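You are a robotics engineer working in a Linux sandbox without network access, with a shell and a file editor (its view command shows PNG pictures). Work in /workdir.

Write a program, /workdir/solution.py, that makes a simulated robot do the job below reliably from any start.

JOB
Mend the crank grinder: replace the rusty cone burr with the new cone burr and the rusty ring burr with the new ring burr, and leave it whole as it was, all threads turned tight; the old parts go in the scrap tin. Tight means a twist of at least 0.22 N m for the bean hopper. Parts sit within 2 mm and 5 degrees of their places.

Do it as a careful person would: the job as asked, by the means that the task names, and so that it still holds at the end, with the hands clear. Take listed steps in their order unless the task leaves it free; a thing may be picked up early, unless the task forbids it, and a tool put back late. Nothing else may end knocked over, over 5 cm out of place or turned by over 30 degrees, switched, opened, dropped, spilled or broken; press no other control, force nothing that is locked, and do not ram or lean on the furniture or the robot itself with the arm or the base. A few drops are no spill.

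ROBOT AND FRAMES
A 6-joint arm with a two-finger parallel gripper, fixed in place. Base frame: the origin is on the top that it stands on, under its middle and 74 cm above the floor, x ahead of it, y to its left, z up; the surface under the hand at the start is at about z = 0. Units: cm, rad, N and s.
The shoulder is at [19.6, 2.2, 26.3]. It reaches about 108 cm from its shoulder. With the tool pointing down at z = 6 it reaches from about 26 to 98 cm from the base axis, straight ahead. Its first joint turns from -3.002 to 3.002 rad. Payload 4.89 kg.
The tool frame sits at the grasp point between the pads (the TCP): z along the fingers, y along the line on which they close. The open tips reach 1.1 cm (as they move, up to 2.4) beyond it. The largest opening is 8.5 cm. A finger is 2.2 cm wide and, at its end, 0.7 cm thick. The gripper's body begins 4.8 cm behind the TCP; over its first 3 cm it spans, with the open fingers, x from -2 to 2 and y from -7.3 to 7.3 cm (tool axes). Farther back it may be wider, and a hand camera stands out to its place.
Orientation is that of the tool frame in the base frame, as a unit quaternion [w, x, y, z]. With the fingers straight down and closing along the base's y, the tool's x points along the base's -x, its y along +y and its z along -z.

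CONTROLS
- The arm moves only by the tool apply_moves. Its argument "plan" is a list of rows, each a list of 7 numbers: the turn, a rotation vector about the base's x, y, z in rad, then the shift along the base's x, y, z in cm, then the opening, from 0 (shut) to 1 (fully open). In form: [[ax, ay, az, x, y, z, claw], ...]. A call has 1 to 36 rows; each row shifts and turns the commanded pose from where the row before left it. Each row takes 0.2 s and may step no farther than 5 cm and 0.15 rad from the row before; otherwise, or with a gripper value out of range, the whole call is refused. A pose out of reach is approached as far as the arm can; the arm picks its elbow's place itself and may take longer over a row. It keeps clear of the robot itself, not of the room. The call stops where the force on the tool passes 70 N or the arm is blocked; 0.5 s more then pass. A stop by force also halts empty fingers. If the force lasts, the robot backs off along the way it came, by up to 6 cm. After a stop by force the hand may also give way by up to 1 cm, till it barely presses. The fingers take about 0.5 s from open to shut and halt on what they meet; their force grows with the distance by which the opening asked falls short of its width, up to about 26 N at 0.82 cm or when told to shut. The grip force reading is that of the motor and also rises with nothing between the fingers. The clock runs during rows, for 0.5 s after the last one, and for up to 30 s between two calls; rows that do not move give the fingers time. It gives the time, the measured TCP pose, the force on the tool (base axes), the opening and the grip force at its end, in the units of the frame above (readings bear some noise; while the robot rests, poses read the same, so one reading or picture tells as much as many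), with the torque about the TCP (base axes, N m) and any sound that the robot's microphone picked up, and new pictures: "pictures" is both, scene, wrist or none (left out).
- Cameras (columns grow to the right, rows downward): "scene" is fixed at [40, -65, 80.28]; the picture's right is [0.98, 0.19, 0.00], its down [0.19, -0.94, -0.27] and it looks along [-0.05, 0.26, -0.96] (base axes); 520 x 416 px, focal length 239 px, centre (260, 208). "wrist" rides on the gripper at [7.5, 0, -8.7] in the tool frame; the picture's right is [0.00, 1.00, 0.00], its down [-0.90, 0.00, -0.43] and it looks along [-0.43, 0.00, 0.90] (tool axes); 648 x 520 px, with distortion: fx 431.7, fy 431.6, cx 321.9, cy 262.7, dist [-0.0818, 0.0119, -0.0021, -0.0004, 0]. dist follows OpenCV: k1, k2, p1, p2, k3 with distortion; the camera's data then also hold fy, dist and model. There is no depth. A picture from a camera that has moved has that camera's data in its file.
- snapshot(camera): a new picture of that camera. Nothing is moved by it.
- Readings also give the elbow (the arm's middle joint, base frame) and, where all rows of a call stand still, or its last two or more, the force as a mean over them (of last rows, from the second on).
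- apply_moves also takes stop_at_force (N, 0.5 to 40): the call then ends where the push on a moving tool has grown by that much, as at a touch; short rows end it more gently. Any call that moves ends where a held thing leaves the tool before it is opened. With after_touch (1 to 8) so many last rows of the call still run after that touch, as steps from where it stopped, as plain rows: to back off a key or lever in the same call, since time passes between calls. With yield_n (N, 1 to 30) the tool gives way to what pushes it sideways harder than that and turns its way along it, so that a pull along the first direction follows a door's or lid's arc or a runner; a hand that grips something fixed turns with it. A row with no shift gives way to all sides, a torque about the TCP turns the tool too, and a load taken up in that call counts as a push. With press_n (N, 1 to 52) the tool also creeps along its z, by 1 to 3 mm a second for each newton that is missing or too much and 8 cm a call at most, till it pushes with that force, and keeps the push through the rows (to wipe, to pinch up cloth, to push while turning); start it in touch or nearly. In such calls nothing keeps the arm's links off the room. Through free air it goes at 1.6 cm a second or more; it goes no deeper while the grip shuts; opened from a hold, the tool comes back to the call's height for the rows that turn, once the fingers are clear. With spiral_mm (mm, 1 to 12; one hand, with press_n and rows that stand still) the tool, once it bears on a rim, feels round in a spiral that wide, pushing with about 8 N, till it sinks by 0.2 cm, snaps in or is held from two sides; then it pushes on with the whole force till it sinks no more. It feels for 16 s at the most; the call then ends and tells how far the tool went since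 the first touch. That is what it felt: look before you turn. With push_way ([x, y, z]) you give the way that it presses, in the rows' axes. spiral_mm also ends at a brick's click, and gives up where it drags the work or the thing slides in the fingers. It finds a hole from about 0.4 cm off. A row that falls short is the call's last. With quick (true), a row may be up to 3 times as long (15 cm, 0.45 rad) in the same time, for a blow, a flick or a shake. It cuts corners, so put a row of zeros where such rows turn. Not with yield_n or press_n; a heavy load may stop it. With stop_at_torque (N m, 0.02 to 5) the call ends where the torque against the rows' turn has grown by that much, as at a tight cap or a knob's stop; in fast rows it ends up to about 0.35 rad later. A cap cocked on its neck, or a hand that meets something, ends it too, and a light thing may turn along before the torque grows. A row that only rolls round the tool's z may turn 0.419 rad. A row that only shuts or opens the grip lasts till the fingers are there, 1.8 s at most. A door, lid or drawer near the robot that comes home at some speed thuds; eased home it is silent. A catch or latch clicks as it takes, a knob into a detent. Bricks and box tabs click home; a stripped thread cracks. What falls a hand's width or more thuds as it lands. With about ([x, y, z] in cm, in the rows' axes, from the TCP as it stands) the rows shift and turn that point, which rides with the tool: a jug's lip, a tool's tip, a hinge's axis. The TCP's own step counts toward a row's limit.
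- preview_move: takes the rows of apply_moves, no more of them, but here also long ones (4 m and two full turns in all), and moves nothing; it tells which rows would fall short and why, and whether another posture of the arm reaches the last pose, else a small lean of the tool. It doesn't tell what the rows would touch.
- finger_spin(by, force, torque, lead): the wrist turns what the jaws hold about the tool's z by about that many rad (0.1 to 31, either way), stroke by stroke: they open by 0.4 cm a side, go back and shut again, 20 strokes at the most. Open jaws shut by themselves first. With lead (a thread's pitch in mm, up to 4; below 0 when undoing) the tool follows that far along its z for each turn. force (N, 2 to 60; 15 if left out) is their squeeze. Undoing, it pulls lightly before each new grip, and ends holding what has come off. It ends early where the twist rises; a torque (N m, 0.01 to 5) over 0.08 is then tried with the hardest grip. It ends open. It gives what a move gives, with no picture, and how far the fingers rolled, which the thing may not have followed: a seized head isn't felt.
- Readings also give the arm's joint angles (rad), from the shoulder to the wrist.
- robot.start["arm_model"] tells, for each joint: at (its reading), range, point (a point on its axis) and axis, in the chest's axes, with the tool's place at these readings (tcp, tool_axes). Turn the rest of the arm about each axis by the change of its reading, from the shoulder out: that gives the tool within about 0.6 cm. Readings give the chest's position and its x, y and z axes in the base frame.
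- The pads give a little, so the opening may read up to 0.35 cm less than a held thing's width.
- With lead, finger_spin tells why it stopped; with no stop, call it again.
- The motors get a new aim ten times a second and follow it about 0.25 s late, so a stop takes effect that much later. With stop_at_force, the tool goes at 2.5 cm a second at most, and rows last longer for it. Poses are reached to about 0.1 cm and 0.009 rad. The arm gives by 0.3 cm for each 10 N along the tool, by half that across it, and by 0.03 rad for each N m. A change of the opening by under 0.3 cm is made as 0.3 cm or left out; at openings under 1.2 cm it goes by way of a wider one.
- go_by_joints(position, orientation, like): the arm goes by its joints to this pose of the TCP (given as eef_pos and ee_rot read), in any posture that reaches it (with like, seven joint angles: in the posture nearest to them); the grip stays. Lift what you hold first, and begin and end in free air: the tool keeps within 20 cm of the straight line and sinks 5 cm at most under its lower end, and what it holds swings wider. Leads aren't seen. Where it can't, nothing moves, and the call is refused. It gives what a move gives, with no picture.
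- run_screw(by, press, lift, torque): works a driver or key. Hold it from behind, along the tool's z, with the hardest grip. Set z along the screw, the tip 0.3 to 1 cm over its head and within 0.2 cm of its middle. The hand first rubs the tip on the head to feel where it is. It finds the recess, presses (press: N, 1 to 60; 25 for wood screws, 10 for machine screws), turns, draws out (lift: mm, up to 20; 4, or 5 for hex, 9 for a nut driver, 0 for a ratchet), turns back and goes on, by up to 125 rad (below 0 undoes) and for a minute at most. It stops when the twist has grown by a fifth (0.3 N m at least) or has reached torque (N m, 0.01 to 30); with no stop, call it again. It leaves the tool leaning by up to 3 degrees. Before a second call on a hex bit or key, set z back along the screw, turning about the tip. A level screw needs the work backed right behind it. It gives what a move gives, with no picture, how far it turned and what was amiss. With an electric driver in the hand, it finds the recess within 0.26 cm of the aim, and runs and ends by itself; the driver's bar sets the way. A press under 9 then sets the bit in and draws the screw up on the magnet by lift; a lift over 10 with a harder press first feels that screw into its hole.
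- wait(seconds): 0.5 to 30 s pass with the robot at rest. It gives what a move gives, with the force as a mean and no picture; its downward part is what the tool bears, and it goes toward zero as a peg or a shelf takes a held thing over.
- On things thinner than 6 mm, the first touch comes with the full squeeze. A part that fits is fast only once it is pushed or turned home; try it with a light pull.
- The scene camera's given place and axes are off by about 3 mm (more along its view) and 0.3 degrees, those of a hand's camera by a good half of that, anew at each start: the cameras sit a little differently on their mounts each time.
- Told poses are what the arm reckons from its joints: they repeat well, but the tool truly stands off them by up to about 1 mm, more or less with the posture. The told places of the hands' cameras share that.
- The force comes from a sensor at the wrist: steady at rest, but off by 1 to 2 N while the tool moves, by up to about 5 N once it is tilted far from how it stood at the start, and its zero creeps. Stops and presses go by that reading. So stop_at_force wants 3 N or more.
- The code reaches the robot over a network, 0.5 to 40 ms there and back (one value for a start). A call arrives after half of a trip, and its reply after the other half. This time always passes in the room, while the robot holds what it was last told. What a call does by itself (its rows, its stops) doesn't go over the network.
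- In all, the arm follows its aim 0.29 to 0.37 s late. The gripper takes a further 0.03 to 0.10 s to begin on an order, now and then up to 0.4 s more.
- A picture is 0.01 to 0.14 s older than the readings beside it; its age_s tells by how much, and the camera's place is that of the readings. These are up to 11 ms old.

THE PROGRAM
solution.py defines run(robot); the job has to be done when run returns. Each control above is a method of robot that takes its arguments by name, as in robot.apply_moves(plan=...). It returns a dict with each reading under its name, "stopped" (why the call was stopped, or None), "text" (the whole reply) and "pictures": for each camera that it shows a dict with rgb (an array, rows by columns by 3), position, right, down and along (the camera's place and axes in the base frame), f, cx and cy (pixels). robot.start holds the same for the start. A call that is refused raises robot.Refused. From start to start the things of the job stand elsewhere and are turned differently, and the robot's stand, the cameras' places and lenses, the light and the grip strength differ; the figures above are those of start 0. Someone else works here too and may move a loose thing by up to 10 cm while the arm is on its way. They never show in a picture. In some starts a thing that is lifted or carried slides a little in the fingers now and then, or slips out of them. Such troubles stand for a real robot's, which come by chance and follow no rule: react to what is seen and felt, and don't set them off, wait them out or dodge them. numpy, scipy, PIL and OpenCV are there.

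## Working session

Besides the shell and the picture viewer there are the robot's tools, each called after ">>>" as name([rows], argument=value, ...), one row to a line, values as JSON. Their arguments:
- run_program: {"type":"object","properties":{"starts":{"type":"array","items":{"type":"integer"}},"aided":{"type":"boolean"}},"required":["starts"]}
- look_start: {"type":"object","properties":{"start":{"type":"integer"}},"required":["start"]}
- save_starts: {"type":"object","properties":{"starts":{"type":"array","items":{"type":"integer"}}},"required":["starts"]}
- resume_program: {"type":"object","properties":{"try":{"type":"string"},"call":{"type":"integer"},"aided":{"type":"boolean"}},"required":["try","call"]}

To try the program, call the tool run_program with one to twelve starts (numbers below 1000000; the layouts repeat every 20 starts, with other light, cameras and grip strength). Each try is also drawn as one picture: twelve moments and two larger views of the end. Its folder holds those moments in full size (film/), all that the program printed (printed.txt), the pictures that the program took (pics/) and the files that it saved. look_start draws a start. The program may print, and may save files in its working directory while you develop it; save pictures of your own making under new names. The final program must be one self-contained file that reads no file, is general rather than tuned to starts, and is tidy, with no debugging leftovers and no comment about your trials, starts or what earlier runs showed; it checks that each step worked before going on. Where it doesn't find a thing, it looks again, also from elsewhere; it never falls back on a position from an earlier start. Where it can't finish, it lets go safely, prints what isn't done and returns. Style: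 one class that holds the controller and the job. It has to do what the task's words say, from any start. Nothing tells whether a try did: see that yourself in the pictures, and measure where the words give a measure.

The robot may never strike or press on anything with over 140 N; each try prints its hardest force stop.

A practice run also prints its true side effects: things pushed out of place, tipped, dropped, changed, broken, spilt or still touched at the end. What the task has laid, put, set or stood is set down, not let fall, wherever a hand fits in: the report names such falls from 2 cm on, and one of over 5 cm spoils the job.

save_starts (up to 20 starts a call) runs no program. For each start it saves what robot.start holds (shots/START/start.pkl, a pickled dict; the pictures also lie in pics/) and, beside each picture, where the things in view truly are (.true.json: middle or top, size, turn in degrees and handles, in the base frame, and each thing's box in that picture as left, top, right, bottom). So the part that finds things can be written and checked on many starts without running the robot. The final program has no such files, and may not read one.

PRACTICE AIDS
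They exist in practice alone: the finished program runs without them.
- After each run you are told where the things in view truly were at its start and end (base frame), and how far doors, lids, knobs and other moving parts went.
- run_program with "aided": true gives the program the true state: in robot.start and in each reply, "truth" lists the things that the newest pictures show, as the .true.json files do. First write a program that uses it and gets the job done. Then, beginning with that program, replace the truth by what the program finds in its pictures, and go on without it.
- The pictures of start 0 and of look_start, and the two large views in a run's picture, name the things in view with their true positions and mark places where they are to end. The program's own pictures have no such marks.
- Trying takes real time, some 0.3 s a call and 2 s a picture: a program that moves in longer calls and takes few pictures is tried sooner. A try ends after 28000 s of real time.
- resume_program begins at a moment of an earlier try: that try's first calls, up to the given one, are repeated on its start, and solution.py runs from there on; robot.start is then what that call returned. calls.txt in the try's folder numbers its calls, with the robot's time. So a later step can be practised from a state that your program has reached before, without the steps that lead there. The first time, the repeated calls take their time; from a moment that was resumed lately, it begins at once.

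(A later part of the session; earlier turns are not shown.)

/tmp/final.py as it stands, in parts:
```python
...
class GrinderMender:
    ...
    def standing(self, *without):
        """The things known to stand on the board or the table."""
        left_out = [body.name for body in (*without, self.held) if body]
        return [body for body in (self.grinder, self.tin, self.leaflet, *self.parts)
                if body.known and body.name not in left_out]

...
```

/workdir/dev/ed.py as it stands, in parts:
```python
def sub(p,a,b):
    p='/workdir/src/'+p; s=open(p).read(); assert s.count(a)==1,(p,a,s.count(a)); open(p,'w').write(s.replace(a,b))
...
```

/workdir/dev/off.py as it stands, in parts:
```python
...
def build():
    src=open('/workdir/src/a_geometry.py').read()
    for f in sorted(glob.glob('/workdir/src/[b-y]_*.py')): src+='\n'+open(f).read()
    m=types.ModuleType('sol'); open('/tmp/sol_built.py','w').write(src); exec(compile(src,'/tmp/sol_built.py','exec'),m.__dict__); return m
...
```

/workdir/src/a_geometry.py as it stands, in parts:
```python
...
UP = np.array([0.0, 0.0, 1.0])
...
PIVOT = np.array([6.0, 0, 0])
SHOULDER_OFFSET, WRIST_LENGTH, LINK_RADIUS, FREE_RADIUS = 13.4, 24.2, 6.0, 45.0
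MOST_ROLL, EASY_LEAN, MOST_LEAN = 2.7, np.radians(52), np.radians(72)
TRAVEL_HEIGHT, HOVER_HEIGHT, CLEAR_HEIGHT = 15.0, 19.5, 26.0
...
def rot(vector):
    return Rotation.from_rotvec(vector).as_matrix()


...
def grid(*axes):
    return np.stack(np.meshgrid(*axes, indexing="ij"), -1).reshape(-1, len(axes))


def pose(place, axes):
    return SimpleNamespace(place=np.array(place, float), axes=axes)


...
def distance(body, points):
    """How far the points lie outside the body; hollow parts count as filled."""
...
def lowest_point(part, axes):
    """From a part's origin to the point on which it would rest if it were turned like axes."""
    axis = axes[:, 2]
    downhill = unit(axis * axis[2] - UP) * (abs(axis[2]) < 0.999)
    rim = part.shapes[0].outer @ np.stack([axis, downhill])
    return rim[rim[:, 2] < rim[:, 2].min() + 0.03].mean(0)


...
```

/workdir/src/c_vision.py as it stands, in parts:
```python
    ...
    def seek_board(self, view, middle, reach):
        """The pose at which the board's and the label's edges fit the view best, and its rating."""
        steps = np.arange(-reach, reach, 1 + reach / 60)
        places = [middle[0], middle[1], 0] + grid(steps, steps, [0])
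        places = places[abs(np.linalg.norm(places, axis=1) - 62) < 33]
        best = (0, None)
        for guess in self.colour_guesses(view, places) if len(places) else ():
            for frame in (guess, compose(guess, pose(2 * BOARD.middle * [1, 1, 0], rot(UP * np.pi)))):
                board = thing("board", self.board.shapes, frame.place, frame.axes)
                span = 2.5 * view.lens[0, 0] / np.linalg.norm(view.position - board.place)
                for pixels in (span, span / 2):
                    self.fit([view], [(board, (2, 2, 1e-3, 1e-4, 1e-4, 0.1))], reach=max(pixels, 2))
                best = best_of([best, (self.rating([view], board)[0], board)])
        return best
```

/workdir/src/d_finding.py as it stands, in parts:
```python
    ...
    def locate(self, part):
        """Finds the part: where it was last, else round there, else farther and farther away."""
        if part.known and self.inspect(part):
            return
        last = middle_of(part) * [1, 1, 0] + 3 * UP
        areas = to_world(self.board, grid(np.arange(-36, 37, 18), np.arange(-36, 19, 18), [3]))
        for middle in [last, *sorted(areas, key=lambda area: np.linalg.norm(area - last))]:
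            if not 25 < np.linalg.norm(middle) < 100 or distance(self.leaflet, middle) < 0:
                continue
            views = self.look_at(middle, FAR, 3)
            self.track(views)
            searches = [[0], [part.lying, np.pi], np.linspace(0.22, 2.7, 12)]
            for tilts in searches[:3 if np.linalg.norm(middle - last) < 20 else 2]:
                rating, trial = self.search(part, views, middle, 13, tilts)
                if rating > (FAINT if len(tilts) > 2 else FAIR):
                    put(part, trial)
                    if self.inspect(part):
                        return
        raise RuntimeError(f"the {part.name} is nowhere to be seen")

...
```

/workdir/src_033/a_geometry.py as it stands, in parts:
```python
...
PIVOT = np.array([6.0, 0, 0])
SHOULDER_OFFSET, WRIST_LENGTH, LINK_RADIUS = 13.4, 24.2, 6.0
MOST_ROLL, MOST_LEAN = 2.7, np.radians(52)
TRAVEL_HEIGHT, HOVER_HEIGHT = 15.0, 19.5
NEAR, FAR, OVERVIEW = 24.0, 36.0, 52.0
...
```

```bash
cd /workdir; cat src/e_job.py; cat dev/devtail.py dev/logwrap.py dev/drops.py dev/events.sh
```

```text
    # Handling

    def standoff(self, part):
        """How far the hand must draw back for its tips to be well clear of the part."""
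        return 2 * part.shapes[0].half[2] - part.grip_heights[0] + part.bite + 2.5

    def skew(self):
        """The angle between the held part's axis and the fingers."""
        return np.arccos(np.clip(-self.grip.axes[2, 2], -1, 1))

    def holds(self, part):
        """How the fingers can hold the part: across its axis, best from above, or if need be by its two ends.

        Each hold is a cost, the fingers' closing line and direction, the place of their tips, and the width.
        """
        axis, shape = part.axes[:, 2], part.shapes[0]
        level = unit(np.cross(UP if abs(axis[2]) < 0.999 else [1, 0, 0], axis))
        seated = self.on_axis(part, 0.5) and tilt_of(part) < 0.1
        for around in np.arange(24) * np.pi / 12:
            across = rot(axis * around) @ level
            for slant in [0] if seated else np.radians(np.arange(-170, 181, 10)):
                along = -rot(across * slant) @ axis
                height = np.interp(abs(slant), (0, np.pi / 2, np.pi), part.grip_heights)
                cost = 0.3 * abs(slant) + (0 if part.rusty else 3 * bool(slant) + 2 * abs(slant))
                width = 2 * np.interp(height - part.bite, *shape.outer.T)
                for higher in (0, 0.3, 0.6) if slant else [0]:
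                    tips = part.place + height * axis + part.bite * along + higher * UP
                    yield cost + 2 * higher, across, along, tips, width
            for way, past in grid((-1, 1), (0.4, 0)) if part is not self.hopper else ():
                yield 16 - past, way * axis, across, middle_of(part) + past * across, 2 * shape.half[2]

    def grasps(self, part):
        options = []
        for cost, closing, along, tips, width in self.holds(part):
            tool = pose(tips - finger_tip(width) * along, np.stack([np.cross(closing, along), closing, along], 1))
            cost += (1.0 if part.rusty else 0.5) * lean_of(tool)
            options += [(cost - 0.6 * spare, tool, [min(width + spare, FULL_OPENING), width]) for spare in (2.4, 1.1)]
        return options

    def grasp(self, part):
        """Brings the open fingers round the part, after a last look at it, and shuts them on it."""
        standoff = self.standoff(part)
        goal, opening = self.choose(self.grasps(part), standoff, target=part)
        self.travel(backed(goal, standoff))
        self.set_opening(opening)
        view, before = self.look(), part.place
        stayed = self.track([view])
        self.fit([*part.views, view], [(part, (0.1, 0.1, 0.1, 1e-3, 1e-3, 1e-4))], self.standing(), reach=3)
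        if not stayed or self.rating([view], part, self.standing())[0] < FAINT:
            raise Setback("something has been moved")
        goal.place += part.place - before
        self.move(backed(goal, standoff - 1))
        if self.move(goal, 0.5, stop_at_force=7):
            raise Setback("the hand met something on its way in")
        self.set_opening(0)
        if not self.grips(part):
            raise Setback("the fingers missed it")

    def pick_up(self, part):
        """Takes the part, which the fingers centre and square between them, off its thread if it has one.

        A hopper that has only dropped into its thread binds there, and is first turned in a little.
        """
        self.grasp(part)
        part.settled = False
        axis = part.axes[:, 2] @ self.tool.axes
        if abs(axis[1]) < 0.7:
            axis, sideways = unit(axis * [1, 0, 1]), np.array([0, 1, 0])
        else:
            axis, sideways = np.sign(axis[1]) * np.array([0, 1, 0]), np.array([1, 0, 0])
        axes = np.stack([np.cross(sideways, axis), sideways, axis], 1)
        middle = to_local(self.tool, middle_of(part)) * [1, 0, 1]
        self.grip = pose(middle - axes @ part.shapes[0].middle, axes)
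        if part is self.hopper and self.on_axis(part, 0.5):
            if part.place[2] > part.sits + 0.3:
                self.spin(1.5, torque=TIGHTENING_TORQUE)
            if "come off" not in self.spin(-MOST_SPIN):
                raise Setback("it has not come off its thread")
            self.set_opening(0)
        self.held = part
        self.move(backed(self.aim, self.standoff(part)), 2)

    def bring_over(self, targets, height):
        """Carries the held part to that height over the best of the targets (cost, pose), and gives that one."""
        part, standoff = self.held, self.standoff(self.held)
        options = [(cost, compose(target, inverse(self.grip)), [min(self.opening + 1.2, FULL_OPENING), self.opening])
                   for cost, target in targets]
        goal, _ = self.choose(options, standoff)
        target, grip = compose(goal, self.grip), self.grip
        self.travel(raised(goal, height))
        if not self.track([self.look()]):
            raise Setback("something has been moved")
        if not is_near(grip, self.grip, 0.4, 0.07):
            raise Setback(f"the {part.name} has shifted in the fingers")
        return target

    def lower(self, target, beyond, force=4):
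        """Lowers the held part till it touches, at most beyond target; tells how far above target it is then."""
        goal = compose(target, inverse(self.grip))
        above = self.aim.place[2] - goal.place[2]
        touched = False
        if above > 1.5:
            self.move(raised(goal, above - 0.3))
            touched = self.move(raised(goal, 0.7), 0.5, stop_at_force=force + 1)
        if not touched:
            self.move(raised(goal, -beyond), 0.2, stop_at_force=force)
        return self.held.place[2] - target.place[2]

    def let_go(self, part):
        self.held, part.known = None, True
        self.set_opening(self.opening + 1.2)
        self.move(backed(self.aim, self.standoff(part)), 2)

    def set_down(self, spots, liked, neighbours, room_wanted):
        """Sets the held part on a spot near liked with room round it, upright if the hand can, and else lying."""
        part = self.held
        room = np.min([distance(body, spots + UP) for body in neighbours], 0)
        costs = 0.6 * np.maximum(room_wanted - room, 0) + np.linalg.norm(spots - liked, axis=1) / room_wanted ** 1.5
        targets = []
        for k in [k for k in np.argsort(costs) if room[k] > part.shapes[0].half[0] + 0.4][:12]:
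            for penalty, tilt in ((0, 0), (8, part.lying), (8, -part.lying)):
                for yaw in np.arange(16) * np.pi / 8:
                    axes = rot(UP * yaw) @ rot([0, tilt, 0])
                    targets.append((costs[k] + penalty, pose(spots[k] - lowest_point(part, axes), axes)))
        if self.lower(self.bring_over(targets, self.standoff(part)), 1.5) > 0.8:
            raise Setback("something is in the way")
        self.let_go(part)

    def in_tin(self, point):
        x, y, z = to_local(self.tin, point)
        return abs(x) < TIN_FLOOR.half[0] and abs(y) < TIN_FLOOR.half[1] and z < 5

    def park(self):
        spots = to_world(self.board, grid(np.arange(-20, 21, 2), np.arange(-11.5, 14, 2), [BOARD_TOP]))
        self.set_down(spots[[not self.in_tin(spot) for spot in spots]], self.held.place, self.standing(), 11)

    def scrap(self):
        part = self.held
        spots = to_world(self.tin, grid(np.arange(-2, 3), np.arange(-4, 5), [0.4]))
        liked = to_world(self.tin, (0, -3 if part is self.old_ring else 3, 0))
        self.set_down(spots, liked, self.standing(self.tin), 4)
        part.settled = True

    def bring_to_axis(self):
        """Lowers the held part onto the burr axis, with room left for the wrist to turn it.

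        If it lands on a rim, the hand feels round for the way in.
        """
        part = self.held
        seat = raised(self.grinder, part.sits)
        targets = [pose(seat.place, rot(UP * yaw)) for yaw in np.arange(24) * np.pi / 12]
        targets = [(0, target) for target in targets if 0.6 < abs(roll_of(compose(target, inverse(self.grip)))) < 2.3]
        target = self.bring_over(targets, HOVER_HEIGHT - part.sits)
        rim = pose(self.grinder.place + UP * part.meets, target.axes)
        if self.lower(rim, part.meets - part.sits + 0.4, 5) > -0.15:
            self.send(np.zeros((2, 6)), press_n=8, spiral_mm=4)
        if part.place[2] > part.meets + 0.4:
            raise Setback("it does not go in")

    def turn(self, part, angle, step, **options):
        """Turns the gripped part about its own place; tells whether it met a stop."""
        angles = np.linspace(0, angle, int(abs(angle) / step) + 2)
        return self.follow([pose(part.place + rot(UP * a) @ (self.aim.place - part.place), rot(UP * a) @ self.aim.axes)
                            for a in angles], **options)

    def seat(self):
        """Turns the held burr under a light push till its key catches, and seats it in the middle of its play."""
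        part = self.held
        self.bring_to_axis()
        way = np.sign(roll_of(self.aim))
        most = part.key_period + 2 * part.key_play + 0.1
        if not self.turn(part, way * most, 0.045, press_n=4, stop_at_torque=part.key_torque):
            raise Setback("its key does not catch")
        self.turn(part, -way * (part.key_play + 0.01), 0.04)
        self.move(raised(self.aim, min(part.sits - part.place[2], 0) - 0.5), 0.2, stop_at_force=5)
        if part.place[2] > part.sits + 0.8:
            raise Setback("it does not go home")
        self.let_go(part)
        part.settled = True

    def screw_on(self):
        hopper = self.held
        self.bring_to_axis()
        self.held, hopper.known = None, True
        if self.skew() > 0.02 or abs(self.grip.place[0]) > 0.1:
            self.set_opening(FULL_OPENING - 1)
            upright = rot(swing(self.aim.axes[:, 2], -UP)) @ self.aim.axes
            self.move(pose([*hopper.place[:2], self.aim.place[2]], upright))
        hopper.settled = "torque asked" in self.spin(MOST_SPIN, torque=TIGHTENING_TORQUE)
        put(hopper, raised(self.grinder, hopper.sits))
        self.let_go(hopper)

    def tighten(self):
        """Screws the hopper on, then takes it afresh and turns it further; tells whether it is tight."""
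        if not self.advance(self.hopper, self.fit_in, self.is_installed):
            return False
        self.grasp(self.hopper)
        tight = self.turn(self.hopper, -0.17, 0.005, stop_at_torque=TIGHTENING_TORQUE)
        if not tight:
            self.spin(MOST_SPIN, torque=TIGHTENING_TORQUE)
        self.let_go(self.hopper)
        return tight

    def fit_in(self):
        """Installs the held part; one that is held askew is first stood up, to be taken again from above."""
        if self.skew() > 0.1:
            self.park()
        elif self.held is self.hopper:
            self.screw_on()
        else:
            self.seat()

    # The job

    def is_parked(self, part):
        return (tilt_of(part) < 0.1 and part.place[2] < BOARD_TOP + 0.3
                and all(distance(body, middle_of(part)) > 5 for body in self.standing(part)))

    def is_scrapped(self, part):
        """Whether the part lies in the tin; one that fell in is set down anew, if the hand can take it."""
        points = to_local(self.tin, to_world(part, skin(part.shapes[0], 1.2)))
        inside = (abs(points[:, :2]) < TIN_FLOOR.half[:2] + 0.2).all() and points[:, 2].min() < 1.0
        return inside and (part.settled or self.setbacks > ATTEMPTS / 2)

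    def is_installed(self, part):
        return (part.settled and self.on_axis(part, 0.2) and tilt_of(part) < 0.06
                and abs(part.place[2] - part.sits) < 0.3)

    def back_off(self):
        """Frees the hand after a setback, and takes it up and out to where the arm has room to move."""
        if not self.held and self.opening > 0.8:
            self.set_opening(max(self.opening + 1.5 * (self.claw == 0), self.claw * FULL_OPENING))
        wrist = backed(self.aim, WRIST_LENGTH).place * [1, 1, 0]
        outward = pose(self.aim.place + unit(wrist) * (FREE_RADIUS - np.linalg.norm(wrist)), self.aim.axes)
        way = path(self.aim, outward, 2, 0.3)
        if np.linalg.norm(wrist) < FREE_RADIUS - 1 and self.gaps(way, self.opening, self.obstacles(), True).min() > 2:
            self.move(outward, stop_at_force=12)
        if self.aim.place[2] < CLEAR_HEIGHT:
            self.move(backed(self.aim, 5), 2)

    def advance(self, part, deliver, is_done):
        """Tells whether the part is seen to be where it belongs; if it is not, takes it and delivers it."""
        self.find_fixtures()
        if not self.held:
            self.locate(part)
            if is_done(part):
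                return True
            self.pick_up(part)
        deliver()
        return False

    def carry_out(self, task, action, *details):
        """Repeats the action, backing off after any setback, till it tells that the task is done."""
        self.setbacks, troubled = 0, False
        for _ in range(ATTEMPTS):
            try:
                if troubled:
                    self.back_off()
                troubled = False
                if action(*details):
                    return
            except Setback as reason:
                print(f"Trying again to {task}: {reason}.")
                self.setbacks, troubled = self.setbacks + 1, True
        raise RuntimeError("too many setbacks")

    def withdraw(self):
        """Sets down whatever is still held and takes the open hand away."""
        for _ in range(3):
            try:
                self.back_off()
                if self.held:
                    self.park()
                self.set_opening(FULL_OPENING)
                self.move(raised(self.aim, max(32 - self.aim.place[2], 0)))
                return
            except (Setback, self.robot.Refused):
                self.setbacks += 1
        print("The hand could not be taken clear.")

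    def mend(self):
        scrapping, fitting = (self.scrap, self.is_scrapped), (self.fit_in, self.is_installed)
        steps = [("find the grinder and its parts", self.survey),
                 ("take the hopper off", self.advance, self.hopper, self.park, self.is_parked),
                 ("put the rusty ring burr in the tin", self.advance, self.old_ring, *scrapping),
                 ("put the rusty cone burr in the tin", self.advance, self.old_cone, *scrapping),
                 ("fit the new cone burr", self.advance, self.new_cone, *fitting),
                 ("fit the new ring burr", self.advance, self.new_ring, *fitting),
                 ("screw the hopper on tight", self.tighten),
                 ("check that the rusty ring burr is still in the tin", self.advance, self.old_ring, *scrapping),
                 ("check that the rusty cone burr is still in the tin", self.advance, self.old_cone, *scrapping)]
        try:
            while steps:
                self.carry_out(*steps[0])
                steps.pop(0)
            print("The grinder is mended.")
        except (RuntimeError, self.robot.Refused) as reason:
            print(f"Stopped: {reason}. Not done: {'; '.join(step[0] for step in steps)}.")
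        self.withdraw()


def run(robot):
    GrinderMender(robot).mend()


# ---- development only
import time as _time, pickle as _pickle, traceback as _tb
np.set_printoptions(precision=2, suppress=True, linewidth=200)
_lines = []
_print = print
def print(*a, **k): _lines.append(' '.join(map(str, a)))
def _cmp(m, b):
    name = {'grinder': 'crank grinder', 'board': 'grinder repair board'}.get(b.name, b.name)
    t = m.robot.true.get(name)
    if not t: return '(no truth)'
    c = np.array(t['centre'])
    mine = to_world(b, [0, 1.5, 8.25]) if b.name == 'grinder' else to_world(b, [0, 0, 1.1]) if b.name == 'scrap tin' else middle_of(b)
    return 'err %s tilt %.0f/%s yaw %s' % (mine - c, np.degrees(tilt_of(b)), t.get('tilt'), t.get('yaw'))
def _trace(name, after):
    f = getattr(GrinderMender, name)
    def g(self, *a, **k):
        old = self.robot.tag; self.robot.tag = name + ':' + (a[0].name if a and hasattr(a[0], 'name') else self.held.name if self.held else '')
        tag = self.robot.tag; t0 = _time.process_time(); held = self.held
        try: out = f(self, *a, **k)
        finally: self.robot.tag = old
        txt = after(self, a, out, held)
        if txt is not None: print('  [%d t%.0f c%.1f] %s %s' % (len(self.robot.log) - 1, max(r.get('time', 0) for r in self.robot.log[-70:]), _time.process_time() - t0, tag.replace(' burr', ''), txt))
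        return out
    setattr(GrinderMender, name, g)
def _G(m, b): return to_local(m.board, middle_of(b)).round(1)
_trace('seek_board', lambda m, a, o, h: '%.2f %s' % (o[0], o[1] and o[1].place))
_trace('survey', lambda m, a, o, h: 'mount %s %s | ' % (m.mount[:3], np.degrees(m.mount[3:])) + ' | '.join(b.name + ' ' + _cmp(m, b) for b in (m.grinder, m.tin, m.hopper, m.new_cone, m.new_ring)))
_trace('search', lambda m, a, o, h: '%d tilts reach %.0f: %.2f at G%s %s' % (len(a[4]), a[3], o[0], _G(m, o[1]), _cmp(m, o[1])))
_trace('inspect', lambda m, a, o, h: '%s %.2f G%s z %.2f %s' % (o, m.rating(a[0].views, a[0], m.standing(a[0]))[0], _G(m, a[0]), a[0].place[2], _cmp(m, a[0])) + (' | grinder ' + _cmp(m, m.grinder) + ' off %s' % to_local(m.grinder, a[0].place)[:2] if m.on_axis(a[0], 1) else ''))
_trace('shift', lambda m, a, o, h: _cmp(m, a[0]))
_trace('track', lambda m, a, o, h: None if o else 'MOVED grinder %s %s tin %s %s' % (m.grinder.known, _cmp(m, m.grinder), m.tin.known, _cmp(m, m.tin)))
_trace('measure_grip', lambda m, a, o, h: '%.2f grip %s skew %.1f %s' % (m.rating([a[0]], h)[0], m.grip.place, np.degrees(m.skew()), _cmp(m, h)))
_trace('pick_up', lambda m, a, o, h: 'w %.2f grip %s skew %.1f lean %.0f roll %.1f' % (m.opening, m.grip.place, np.degrees(m.skew()), 180 - np.degrees(tilt_of(m.tool)), roll_of(m.tool)))
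_trace('lower', lambda m, a, o, h: 'above %.2f z %.2f %s' % (o, h.place[2], _cmp(m, h)))
_trace('bring_to_axis', lambda m, a, o, h: None if 'spiral_mm' not in m.robot.log[-1]['kw'] else 'SPIRAL z %.2f %s %s' % (h.place[2], _cmp(m, h), m.robot.log[-1]['text'].split('\n')[0][:300]))
_trace('turn', lambda m, a, o, h: '%.2f %s row %s roll %.3f z %.2f Tz %s %s' % (a[1], o, m.robot.log[-1]['text'].split('row ')[-1][:3] if o else '-', roll_of(m.tool), a[0].place[2], m.robot.log[-1]['ft_torque'][2], _cmp(m, a[0])))
_trace('spin', lambda m, a, o, h: '%s %s' % (o, [r.get('fingers rolled') for r in m.robot.log[-3:] if r['call'] == 'finger_spin']))
def _verdict(m):
    T = m.robot.true
    if 'crank grinder' not in T: return ''
    g = T['crank grinder']; R = rot(UP * np.radians(g['yaw'])); axis = np.array(g['centre']) - R @ [0, 1.5, 0]
    out = []; ok = True
    for n, z, per in (('new cone burr', 15.3, 60), ('new ring burr', 15.1, 180), ('bean hopper', 17.8, 0)):
        t = T[n]; d = np.linalg.norm(np.array(t['centre']) - [*axis[:2], z]); y = (t['yaw'] - g['yaw'] + per / 2) % per - per / 2 if per else (t['yaw'] - g['yaw'])% 360
        ok &= d < 0.25 and (not per or abs(y) <= 4); out.append('%.1f/%d' % (d, y))
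    for n in ('rusty cone burr', 'rusty ring burr'):
        d = (np.array(T[n]['centre']) - T['scrap tin']['centre']) @ rot(UP * np.radians(T['scrap tin']['yaw'])); ok &= abs(d[0]) < 5 and abs(d[1]) < 7 and d[2] < 1.6
    return ('OK ' if ok else 'BAD ') + ' '.join(out)
def run(robot):
    t0 = _time.time(); r = Logged(robot); m = r.m = GrinderMender(r)
    try:
        _prepare(m)
        m.mend()
    except Exception: _lines.append(_tb.format_exc()); _print(_tb.format_exc()[-600:])
    finally:
        r.save(); print(_verdict(m), 'real %.0f cpu %.0f' % (_time.time() - t0, _time.process_time())); open('trace.txt', 'w').write('\n'.join(_lines) + '\n')
        _print(_lines[-2][:90], _lines[-1], '| setbacks', sum(l.startswith('Trying') for l in _lines))
def _prepare(m): pass


class Logged:
    """Development only: records every reply."""
    def __init__(self, robot):
        self._r = robot; self.start = robot.start; self.Refused = robot.Refused; self.m = None
        self.log = []; self.tag = ''; self.true = {}; self.n = 0; self._note('start', {}, robot.start)
    def _note(self, name, kw, out):
        rec = {k: v for k, v in out.items() if k != 'pictures'}
        rec['pictures'] = {c: {k: v for k, v in p.items() if k != 'rgb'} for c, p in (out.get('pictures') or {}).items()}
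        rec['call'] = name; rec['kw'] = kw; rec['tag'] = self.tag
        m = self.m
        if m:
            rec['belief'] = {b.name: (b.place.copy(), b.axes.copy(), b.known) for b in (m.board, m.leaflet, m.grinder, m.tin, *m.parts)}
            rec['belief'].update(mount=m.mount.copy(), held=m.held and m.held.name, grip=m.grip and (m.grip.place, m.grip.axes))
        self.log.append(rec)
        for t in out.get('truth') or []:
            if 'centre' in t: self.true[t['name']] = t
    def save(self):
        import pickle
        pickle.dump(self.log, open('log.pkl', 'wb'))
    def __getattr__(self, name):
        f = getattr(self._r, name)
        def g(**kw):
            out = f(**kw); self._note(name, kw, out); return out
        return g


def _prepare(m):
    """forces drops at random moments of carrying, to exercise the recovery"""
    seed = int(abs(m.robot.start['pictures']['wrist']['rgb'].astype(int).sum())) % 100000
    rng = np.random.default_rng(seed); send = m.send; left = {p.name: int(rng.random() < 0.6) for p in m.parts}
    def faulty(rows, **options):
        rows = np.array(rows)
        if m.held and left[m.held.name] and not options and np.abs(rows[:, 3:]).sum() > 2 and rng.random() < 0.45:
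            left[m.held.name] -= 1
            k = int(rng.integers(0, len(rows) + 1)); part = m.held
            if k: send(rows[:k])
            print('  DROP', part.name, 'at G', _G(m, part))
            m.robot.apply_moves(plan=[[0, 0, 0, 0, 0, 0, min((m.opening + 1) / 8.5, 1)]] * 2 + [[0] * 7] * 4)
            return send(np.zeros((1, 6)))
        return send(rows, **options)
    m.send = faulty
#!/bin/bash
# events.sh 017 : unusual lines of the traces
for d in runs/$1_start*; do echo "== $d"; grep -v "survey\|seek_board" $d/trace.txt | tail -n +5 | awk '/Trying|SPIRAL|MOVED|Stopped|False 0|search|shift|spin: the/ {print; next} /inspect/ {if (seen[$4 $5]++ >= 3) print}' | cut -c1-${2:-190}; done
```

```bash
cd /workdir; ./py - <<'E'
from ed import *
sub('src/e_job.py','''        """Sets the held part on a spot near liked with room round it, upright if the hand can, and else lying."""
        part = self.held
''','''        """Sets the held part on a spot near liked with room round it.

        It is stood up if the hand can, and else laid so that the hand can take it again from beyond its top.
        """
        part = self.held
''')
sub('src/e_job.py','''            for penalty, tilt in ((0, 0), (8, part.lying), (8, -part.lying)):
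                for yaw in np.arange(16) * np.pi / 8:
                    axes = rot(UP * yaw) @ rot([0, tilt, 0])
                    targets.append((costs[k] + penalty, pose(spots[k] - lowest_point(part, axes), axes)))
''','''            for tilt, yaw in grid((0, part.lying, -part.lying), np.arange(16) * np.pi / 8):
                axes = rot(UP * yaw) @ rot([0, tilt, 0])
                penalty = 8 + self.crampedness(spots[k] + 14 * (axes[:, 2] + UP)) if tilt else 0
                targets.append((costs[k] + penalty, pose(spots[k] - lowest_point(part, axes), axes)))
''')
sub('src/e_job.py','''    def set_down(self, spots''','''    def crampedness(self, point):
        """How little room the wrist has at this point, for the arm's reach and for the things round it."""
        room = min(distance(body, point) for body in self.standing())
        return abs(np.linalg.norm(point[:2]) - MIDDLE_RADIUS) / 5 + 0.6 * max(10 - room, 0)

    def set_down(self, spots''')
sub('src/a_geometry.py','''SHOULDER_OFFSET, WRIST_LENGTH, LINK_RADIUS, FREE_RADIUS = 13.4, 24.2, 6.0, 45.0
''','''SHOULDER_OFFSET, WRIST_LENGTH, LINK_RADIUS = 13.4, 24.2, 6.0
FREE_RADIUS, MIDDLE_RADIUS = 45.0, 62.0
''')
sub('src/c_vision.py','abs(np.linalg.norm(places, axis=1) - 62) < 33','abs(np.linalg.norm(places, axis=1) - MIDDLE_RADIUS) < 33')
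sub('src/d_finding.py','if not 25 < np.linalg.norm(middle) < 100 or','if abs(np.linalg.norm(middle) - MIDDLE_RADIUS) > 33 or')
sub('dev/devtail.py',"ok &= d < 0.25 and (not per or abs(y) <= 4)","ok &= d < 0.25 and (not per or abs(y) <= 4) and (t.get('tilt') or 0) < 5")
E
./build.sh dev; awk 'length>120{print FILENAME": "FNR}' /tmp/final.py
```

```text
1265 /tmp/final.pyTraceback (most recent call last):
  File "<stdin>", line 2, in <module>
  File "/workdir/dev/ed.py", line 2, in sub
    p='/workdir/src/'+p; s=open(p).read(); assert s.count(a)==1,(p,a,s.count(a)); open(p,'w').write(s.replace(a,b))
                           ~~~~^^^
FileNotFoundError: [Errno 2] No such file or directory: '/workdir/src/src/e_job.py'
```

```bash
cd /workdir; ./py - <<'E'
from ed import *
sub('e_job.py','''        """Sets the held part on a spot near liked with room round it, upright if the hand can, and else lying."""
        part = self.held
''','''        """Sets the held part on a spot near liked with room round it.

        It is stood up if the hand can, and else laid so that the hand can take it again from beyond its top.
        """
        part = self.held
''')
sub('e_job.py','''            for penalty, tilt in ((0, 0), (8, part.lying), (8, -part.lying)):
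                for yaw in np.arange(16) * np.pi / 8:
                    axes = rot(UP * yaw) @ rot([0, tilt, 0])
                    targets.append((costs[k] + penalty, pose(spots[k] - lowest_point(part, axes), axes)))
''','''            for tilt, yaw in grid((0, part.lying, -part.lying), np.arange(16) * np.pi / 8):
                axes = rot(UP * yaw) @ rot([0, tilt, 0])
                penalty = 8 + self.crampedness(spots[k] + 14 * (axes[:, 2] + UP)) if tilt else 0
                targets.append((costs[k] + penalty, pose(spots[k] - lowest_point(part, axes), axes)))
''')
sub('e_job.py','''    def set_down(self, spots''','''    def crampedness(self, point):
        """How little room the wrist has at this point, for the arm's reach and for the things round it."""
        room = min(distance(body, point) for body in self.standing())
        return abs(np.linalg.norm(point[:2]) - MIDDLE_RADIUS) / 5 + 0.6 * max(10 - room, 0)

    def set_down(self, spots''')
sub('a_geometry.py','''SHOULDER_OFFSET, WRIST_LENGTH, LINK_RADIUS, FREE_RADIUS = 13.4, 24.2, 6.0, 45.0
''','''SHOULDER_OFFSET, WRIST_LENGTH, LINK_RADIUS = 13.4, 24.2, 6.0
FREE_RADIUS, MIDDLE_RADIUS = 45.0, 62.0
''')
sub('c_vision.py','abs(np.linalg.norm(places, axis=1) - 62) < 33','abs(np.linalg.norm(places, axis=1) - MIDDLE_RADIUS) < 33')
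sub('d_finding.py','if not 25 < np.linalg.norm(middle) < 100 or','if abs(np.linalg.norm(middle) - MIDDLE_RADIUS) > 33 or')
sub('../dev/devtail.py',"ok &= d < 0.25 and (not per or abs(y) <= 4)","ok &= d < 0.25 and (not per or abs(y) <= 4) and (t.get('tilt') or 0) < 5")
E
./build.sh dev; awk 'length>120{print FILENAME": "FNR}' /tmp/final.py
```

```text
1274 /tmp/final.py
```

>>> run_program(starts=[54,59,44,60,61,62,63,64,65,66], aided=true)

```text
start 54: the program ran to its end; ended at 604 s after 272 calls; force stops 0; side effects: none; picture: runs/037_start54/film.png
truly, at the start (base frame, cm): new cone burr middle [32.8, 41.6, 2.8], turned -90.0 degrees; new ring burr middle [32.6, 49.1, 2.6], turned 27.0 degrees; bean hopper middle [20.5, 56.0, 17.8], turned 90.0 degrees; rusty cone burr middle [20.5, 56.0, 15.3], turned 90.0 degrees; rusty ring burr middle [20.5, 56.0, 15.1], turned 90.0 degrees; scrap tin top [23.5, 73.5, 1.5], turned 90.0 degrees; crank grinder middle [19.0, 56.0, 8.3], turned 90.0 degrees; grinder crank middle [14.7, 63.1, 8.1], turned to 0.0 degrees (shut 0.0, open 360.0)
truly, at the end (base frame, cm): new cone burr middle [20.6, 56.0, 15.3], turned -93.0 degrees; new ring burr middle [20.6, 55.9, 15.1], turned 88.0 degrees; bean hopper middle [20.6, 56.0, 17.7], turned 95.0 degrees; rusty cone burr middle [19.5, 72.6, 3.2], turned 18.0 degrees; rusty ring burr middle [25.5, 73.6, 3.0], turned 90.0 degrees; scrap tin top [23.5, 73.5, 1.5], turned 90.0 degrees; grinder crank middle [14.8, 63.1, 8.1], turned to 0.0 degrees (shut 0.0, open 360.0); crank grinder middle [19.1, 56.0, 8.3], turned 90.0 degrees; scrap tin middle [23.5, 73.5, 2.2], turned 90.0 degrees; grinder repair board middle [19.5, 56.0, 0.6], turned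 90.0 degrees; grinder leaflet middle [-8.4, 89.0, 13.3], turned 90.0 degrees
truly, parts that move: grinder crank turns from 0 (shut) to 360 (open) degrees: 0 at the start, 0 to 0 on the way, 0 at the end
The grinder is mended. OK 0.0/-3 0.1/-2 0.1/5 real 945 cpu 33 | setbacks 1

start 59: the program ran to its end; ended at 605 s after 257 calls; force stops 0; side effects: none; picture: runs/037_start59/film.png
truly, at the start (base frame, cm): new cone burr middle [17.2, -33.4, 2.8], turned 90.0 degrees; new ring burr middle [19.1, -42.5, 2.6], turned 79.0 degrees; bean hopper middle [29.5, -46.0, 17.8], turned -90.0 degrees; rusty ring burr middle [29.5, -46.0, 15.1], turned -90.0 degrees; scrap tin top [26.5, -63.5, 1.5], turned -90.0 degrees
truly, at the end (base frame, cm): bean hopper middle [29.3, -45.9, 17.7], turned -23.0 degrees; rusty cone burr middle [30.5, -64.5, 3.2], turned -68.0 degrees; rusty ring burr middle [24.5, -63.5, 3.0], turned -91.0 degrees; scrap tin top [26.5, -63.5, 1.5], turned -90.0 degrees; grinder crank middle [35.1, -53.0, 8.1], turned to 0.0 degrees (shut 0.0, open 360.0); scrap tin middle [26.5, -63.5, 2.2], turned -90.0 degrees; crank grinder middle [30.8, -45.9, 8.3], turned -91.0 degrees; grinder repair board middle [30.5, -46.0, 0.6], turned -90.0 degrees; grinder leaflet middle [58.6, -77.3, 13.3], turned -90.0 degrees
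truly, parts that move: grinder crank turns from 0 (shut) to 360 (open) degrees: 0 at the start, 0 to 0 on the way, 0 at the end
The grinder is mended. OK 0.1/3 0.1/-1 0.1/68 real 936 cpu 31 | setbacks 0

start 44: the program ran to its end; ended at 999 s after 385 calls; force stops 0; side effects: cone burr worn was dropped, not set down; picture: runs/037_start44/film.png
truly, at the start (base frame, cm): new cone burr middle [48.5, -23.1, 2.8], turned -85.0 degrees; new ring burr middle [56.9, -2.7, 2.6], turned 167.0 degrees; bean hopper middle [60.5, -18.7, 17.8], turned -45.0 degrees; rusty ring burr middle [60.5, -18.7, 15.1], turned -45.0 degrees; scrap tin top [70.7, -33.2, 1.5], turned -45.0 degrees
truly, at the end (base frame, cm): bean hopper middle [60.4, -18.7, 17.8], turned 28.0 degrees; rusty cone burr middle [65.2, -33.5, 2.6], turned -12.0 degrees; rusty ring burr middle [69.4, -34.8, 3.0], turned -52.0 degrees; scrap tin top [70.7, -33.2, 1.5], turned -45.0 degrees; grinder crank middle [69.5, -19.8, 8.1], turned to 0.0 degrees (shut 0.0, open 360.0); crank grinder middle [61.4, -17.7, 8.3], turned -45.0 degrees; scrap tin middle [70.7, -33.2, 2.2], turned -45.0 degrees; grinder repair board middle [61.2, -18.0, 0.6], turned -45.0 degrees
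truly, parts that move: grinder crank turns from 0 (shut) to 360 (open) degrees: 0 at the start, 0 to 0 on the way, 0 at the end
The grinder is mended. OK 0.1/1 0.1/2 0.1/73 real 1395 cpu 265 | setbacks 17

start 60: the program ran to its end; ended at 639 s after 282 calls; force stops 0; side effects: none; picture: runs/037_start60/film.png
truly, at the start (base frame, cm): new cone burr middle [46.0, -25.3, 2.8], turned 102.0 degrees; new ring burr middle [38.3, -0.6, 2.6], turned -154.0 degrees; bean hopper middle [53.4, -18.7, 17.8], turned -45.0 degrees; rusty ring burr middle [53.4, -18.7, 15.1], turned -45.0 degrees; scrap tin top [63.6, -33.2, 1.5], turned -45.0 degrees; crank grinder middle [54.4, -17.7, 8.3], turned -45.0 degrees; grinder crank middle [62.5, -19.7, 8.1], turned to 0.0 degrees (shut 0.0, open 360.0)
truly, at the end (base frame, cm): new ring burr middle [53.3, -18.7, 15.1], turned 135.0 degrees; bean hopper middle [53.3, -18.7, 17.8], turned -10.0 degrees; rusty cone burr middle [65.8, -29.7, 3.2], turned -8.0 degrees; rusty ring burr middle [62.3, -34.6, 3.0], turned -53.0 degrees; scrap tin top [63.6, -33.2, 1.5], turned -45.0 degrees; grinder crank middle [62.4, -19.8, 8.1], turned to 0.0 degrees (shut 0.0, open 360.0); crank grinder middle [54.3, -17.7, 8.3], turned -46.0 degrees; scrap tin middle [63.6, -33.2, 2.2], turned -45.0 degrees; grinder repair board middle [54.1, -18.0, 0.6], turned -45.0 degrees; grinder leaflet middle [98.9, -22.5, 13.3], turned -44.0 degrees
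truly, parts that move: grinder crank turns from 0 (shut) to 360 (open) degrees: 0 at the start, 0 to 0 on the way, 0 at the end
The grinder is mended. OK 0.1/-2 0.1/1 0.1/36 real 966 cpu 34 | setbacks 0

start 61: the program ran to its end; ended at 552 s after 257 calls; force stops 0; side effects: none; picture: runs/037_start61/film.png
truly, at the start (base frame, cm): new cone burr middle [71.6, -17.4, 2.8], turned 154.0 degrees; new ring burr middle [85.4, -29.4, 1.6], turned -4.0 degrees; bean hopper middle [59.0, -24.5, 17.8], turned -180.0 degrees; scrap tin top [41.5, -21.5, 1.5], turned -180.0 degrees
truly, at the end (base frame, cm): bean hopper middle [59.0, -24.4, 17.7], turned -100.0 degrees; rusty cone burr middle [40.4, -25.5, 3.2], turned 128.0 degrees; rusty ring burr middle [41.5, -19.5, 3.0], turned 135.0 degrees; scrap tin top [41.5, -21.5, 1.5], turned -180.0 degrees; grinder crank middle [51.9, -30.2, 8.1], turned to 0.0 degrees (shut 0.0, open 360.0); scrap tin middle [41.5, -21.5, 2.2], turned -180.0 degrees; crank grinder middle [59.0, -25.9, 8.3], turned -180.0 degrees; grinder repair board middle [59.0, -25.5, 0.6], turned 180.0 degrees; grinder leaflet middle [26.1, -53.8, 13.3], turned -180.0 degrees
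truly, parts that move: grinder crank turns from 0 (shut) to 360 (open) degrees: 0 at the start, 0 to 0 on the way, 0 at the end
The grinder is mended. OK 0.0/-2 0.0/2 0.1/80 real 877 cpu 31 | setbacks 0

start 62: the program ran to its end; ended at 605 s after 262 calls; force stops 0; side effects: none; picture: runs/037_start62/film.png
truly, at the start (base frame, cm): new cone burr middle [24.4, -43.3, 2.8], turned 45.0 degrees; new ring burr middle [40.7, -39.9, 2.6], turned 111.0 degrees; bean hopper middle [29.5, -56.0, 17.8], turned -90.0 degrees; rusty cone burr middle [29.5, -56.0, 15.3], turned -90.0 degrees; rusty ring burr middle [29.5, -56.0, 15.1], turned -90.0 degrees; scrap tin top [26.5, -73.5, 1.5], turned -90.0 degrees
truly, at the end (base frame, cm): new cone burr middle [29.4, -55.9, 15.3], turned 26.0 degrees; new ring burr middle [29.4, -55.9, 15.1], turned 87.0 degrees; bean hopper middle [29.4, -55.9, 17.8], turned -55.0 degrees; rusty cone burr middle [30.1, -73.6, 3.2], turned -45.0 degrees; rusty ring burr middle [24.5, -73.4, 3.0], turned -103.0 degrees; scrap tin top [26.5, -73.5, 1.5], turned -90.0 degrees; grinder crank middle [35.0, -63.1, 8.1], turned to 0.0 degrees (shut 0.0, open 360.0); crank grinder middle [30.9, -55.9, 8.3], turned -91.0 degrees; scrap tin middle [26.5, -73.5, 2.2], turned -90.0 degrees; grinder repair board middle [30.5, -56.0, 0.6], turned -90.0 degrees; grinder leaflet middle [58.5, -89.0, 13.3], turned -90.0 degrees
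truly, parts that move: grinder crank turns from 0 (shut) to 360 (open) degrees: 0 at the start, 0 to 0 on the way, 0 at the end
The grinder is mended. OK 0.0/-3 0.0/-2 0.0/36 real 939 cpu 34 | setbacks 1

start 63: the program ran to its end; ended at 647 s after 288 calls; force stops 0; side effects: none; picture: runs/037_start63/film.png
truly, at the start (base frame, cm): new cone burr middle [35.5, -33.7, 2.8], turned 176.0 degrees; new ring burr middle [18.7, -39.7, 2.6], turned -26.0 degrees; bean hopper middle [29.5, -56.0, 17.8], turned -90.0 degrees; rusty cone burr middle [29.5, -56.0, 15.3], turned -90.0 degrees; rusty ring burr middle [29.5, -56.0, 15.1], turned -90.0 degrees; scrap tin top [26.5, -73.5, 1.5], turned -90.0 degrees; crank grinder middle [31.0, -56.0, 8.3], turned -90.0 degrees; grinder crank middle [35.3, -63.1, 8.1], turned to 0.0 degrees (shut 0.0, open 360.0)
truly, at the end (base frame, cm): bean hopper middle [29.4, -55.9, 17.8], turned -46.0 degrees; rusty cone burr middle [30.5, -74.5, 3.2], turned -68.0 degrees; rusty ring burr middle [24.5, -73.5, 3.0], turned -90.0 degrees; scrap tin top [26.5, -73.5, 1.5], turned -90.0 degrees; grinder crank middle [35.2, -63.1, 8.1], turned to 0.0 degrees (shut 0.0, open 360.0); scrap tin middle [26.5, -73.5, 2.2], turned -90.0 degrees; crank grinder middle [30.9, -55.9, 8.3], turned -91.0 degrees; grinder repair board middle [30.5, -56.0, 0.6], turned -90.0 degrees; grinder leaflet middle [58.4, -91.7, 13.3], turned -89.0 degrees
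truly, parts that move: grinder crank turns from 0 (shut) to 360 (open) degrees: 0 at the start, 0 to 0 on the way, 0 at the end
The grinder is mended. OK 0.0/3 0.0/1 0.0/45 real 978 cpu 35 | setbacks 1

start 64: the program ran to its end; ended at 563 s after 254 calls; force stops 0; side effects: none; picture: runs/037_start64/film.png
truly, at the start (base frame, cm): new cone burr middle [48.5, -23.1, 2.8], turned -85.0 degrees; new ring burr middle [56.9, -2.7, 2.6], turned 167.0 degrees; bean hopper middle [60.5, -18.7, 17.8], turned -45.0 degrees; scrap tin top [70.7, -33.2, 1.5], turned -45.0 degrees
truly, at the end (base frame, cm): bean hopper middle [60.3, -18.7, 17.8], turned 30.0 degrees; rusty cone burr middle [74.2, -31.0, 3.2], turned -23.0 degrees; rusty ring burr middle [69.1, -34.5, 3.0], turned -68.0 degrees; scrap tin top [70.7, -33.2, 1.5], turned -45.0 degrees; grinder crank middle [69.4, -19.8, 8.1], turned to 0.0 degrees (shut 0.0, open 360.0); scrap tin middle [70.7, -33.2, 2.2], turned -45.0 degrees; crank grinder middle [61.4, -17.6, 8.3], turned -46.0 degrees; grinder repair board middle [61.2, -18.0, 0.6], turned -45.0 degrees; grinder leaflet middle [103.2, -20.0, 13.3], turned -46.0 degrees
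truly, parts that move: grinder crank turns from 0 (shut) to 360 (open) degrees: 0 at the start, 0 to 0 on the way, 0 at the end
The grinder is mended. OK 0.1/2 0.1/2 0.1/76 real 888 cpu 32 | setbacks 0

start 65: the program ran to its end; ended at 591 s after 255 calls; force stops 0; side effects: none; picture: runs/037_start65/film.png
truly, at the start (base frame, cm): new cone burr middle [19.5, -29.6, 2.8], turned -136.0 degrees; new ring burr middle [17.4, -38.6, 2.6], turned 102.0 degrees; bean hopper middle [29.5, -51.0, 17.8], turned -90.0 degrees; rusty cone burr middle [29.5, -51.0, 15.3], turned -90.0 degrees; rusty ring burr middle [29.5, -51.0, 15.1], turned -90.0 degrees; scrap tin top [26.5, -68.5, 1.5], turned -90.0 degrees
truly, at the end (base frame, cm): bean hopper middle [29.4, -50.9, 17.8], turned -18.0 degrees; rusty cone burr middle [30.5, -69.6, 3.2], turned -68.0 degrees; rusty ring burr middle [24.5, -68.5, 3.0], turned -98.0 degrees; scrap tin top [26.5, -68.5, 1.5], turned -90.0 degrees; grinder crank middle [35.1, -58.1, 8.1], turned to 0.0 degrees (shut 0.0, open 360.0); scrap tin middle [26.5, -68.5, 2.2], turned -90.0 degrees; crank grinder middle [30.9, -50.9, 8.3], turned -91.0 degrees; grinder repair board middle [30.5, -51.0, 0.6], turned -90.0 degrees; grinder leaflet middle [59.0, -83.6, 13.3], turned -90.0 degrees
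truly, parts that move: grinder crank turns from 0 (shut) to 360 (open) degrees: 0 at the start, 0 to 0 on the way, 0 at the end
The grinder is mended. OK 0.0/3 0.1/2 0.0/73 real 920 cpu 35 | setbacks 0

start 66: the program ran to its end; ended at 667 s after 308 calls; force stops 0; side effects: none; picture: runs/037_start66/film.png
truly, at the start (base frame, cm): new cone burr middle [42.9, -48.2, 2.8], turned 64.0 degrees; new ring burr middle [36.2, -44.7, 2.6], turned 70.0 degrees; bean hopper middle [29.5, -56.0, 17.8], turned -90.0 degrees; rusty cone burr middle [29.5, -56.0, 15.3], turned -90.0 degrees; rusty ring burr middle [29.5, -56.0, 15.1], turned -90.0 degrees; scrap tin top [26.5, -73.5, 1.5], turned -90.0 degrees
truly, at the end (base frame, cm): new cone burr middle [29.4, -55.9, 15.3], turned -28.0 degrees; new ring burr middle [29.4, -55.9, 15.1], turned 87.0 degrees; bean hopper middle [29.4, -55.9, 17.7], turned -48.0 degrees; rusty cone burr middle [30.5, -72.5, 3.2], turned -68.0 degrees; rusty ring burr middle [24.5, -73.5, 3.0], turned -100.0 degrees; scrap tin top [26.5, -73.5, 1.5], turned -90.0 degrees; grinder crank middle [35.1, -63.1, 8.1], turned to 0.0 degrees (shut 0.0, open 360.0); crank grinder middle [30.9, -55.9, 8.3], turned -91.0 degrees; scrap tin middle [26.5, -73.5, 2.2], turned -90.0 degrees; grinder repair board middle [30.5, -56.0, 0.6], turned -90.0 degrees; grinder leaflet middle [58.5, -86.2, 13.3], turned -89.0 degrees
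truly, parts that move: grinder crank turns from 0 (shut) to 360 (open) degrees: 0 at the start, 0 to 0 on the way, 0 at the end
The grinder is mended. OK 0.0/3 0.0/-2 0.1/43 real 1044 cpu 38 | setbacks 3
```

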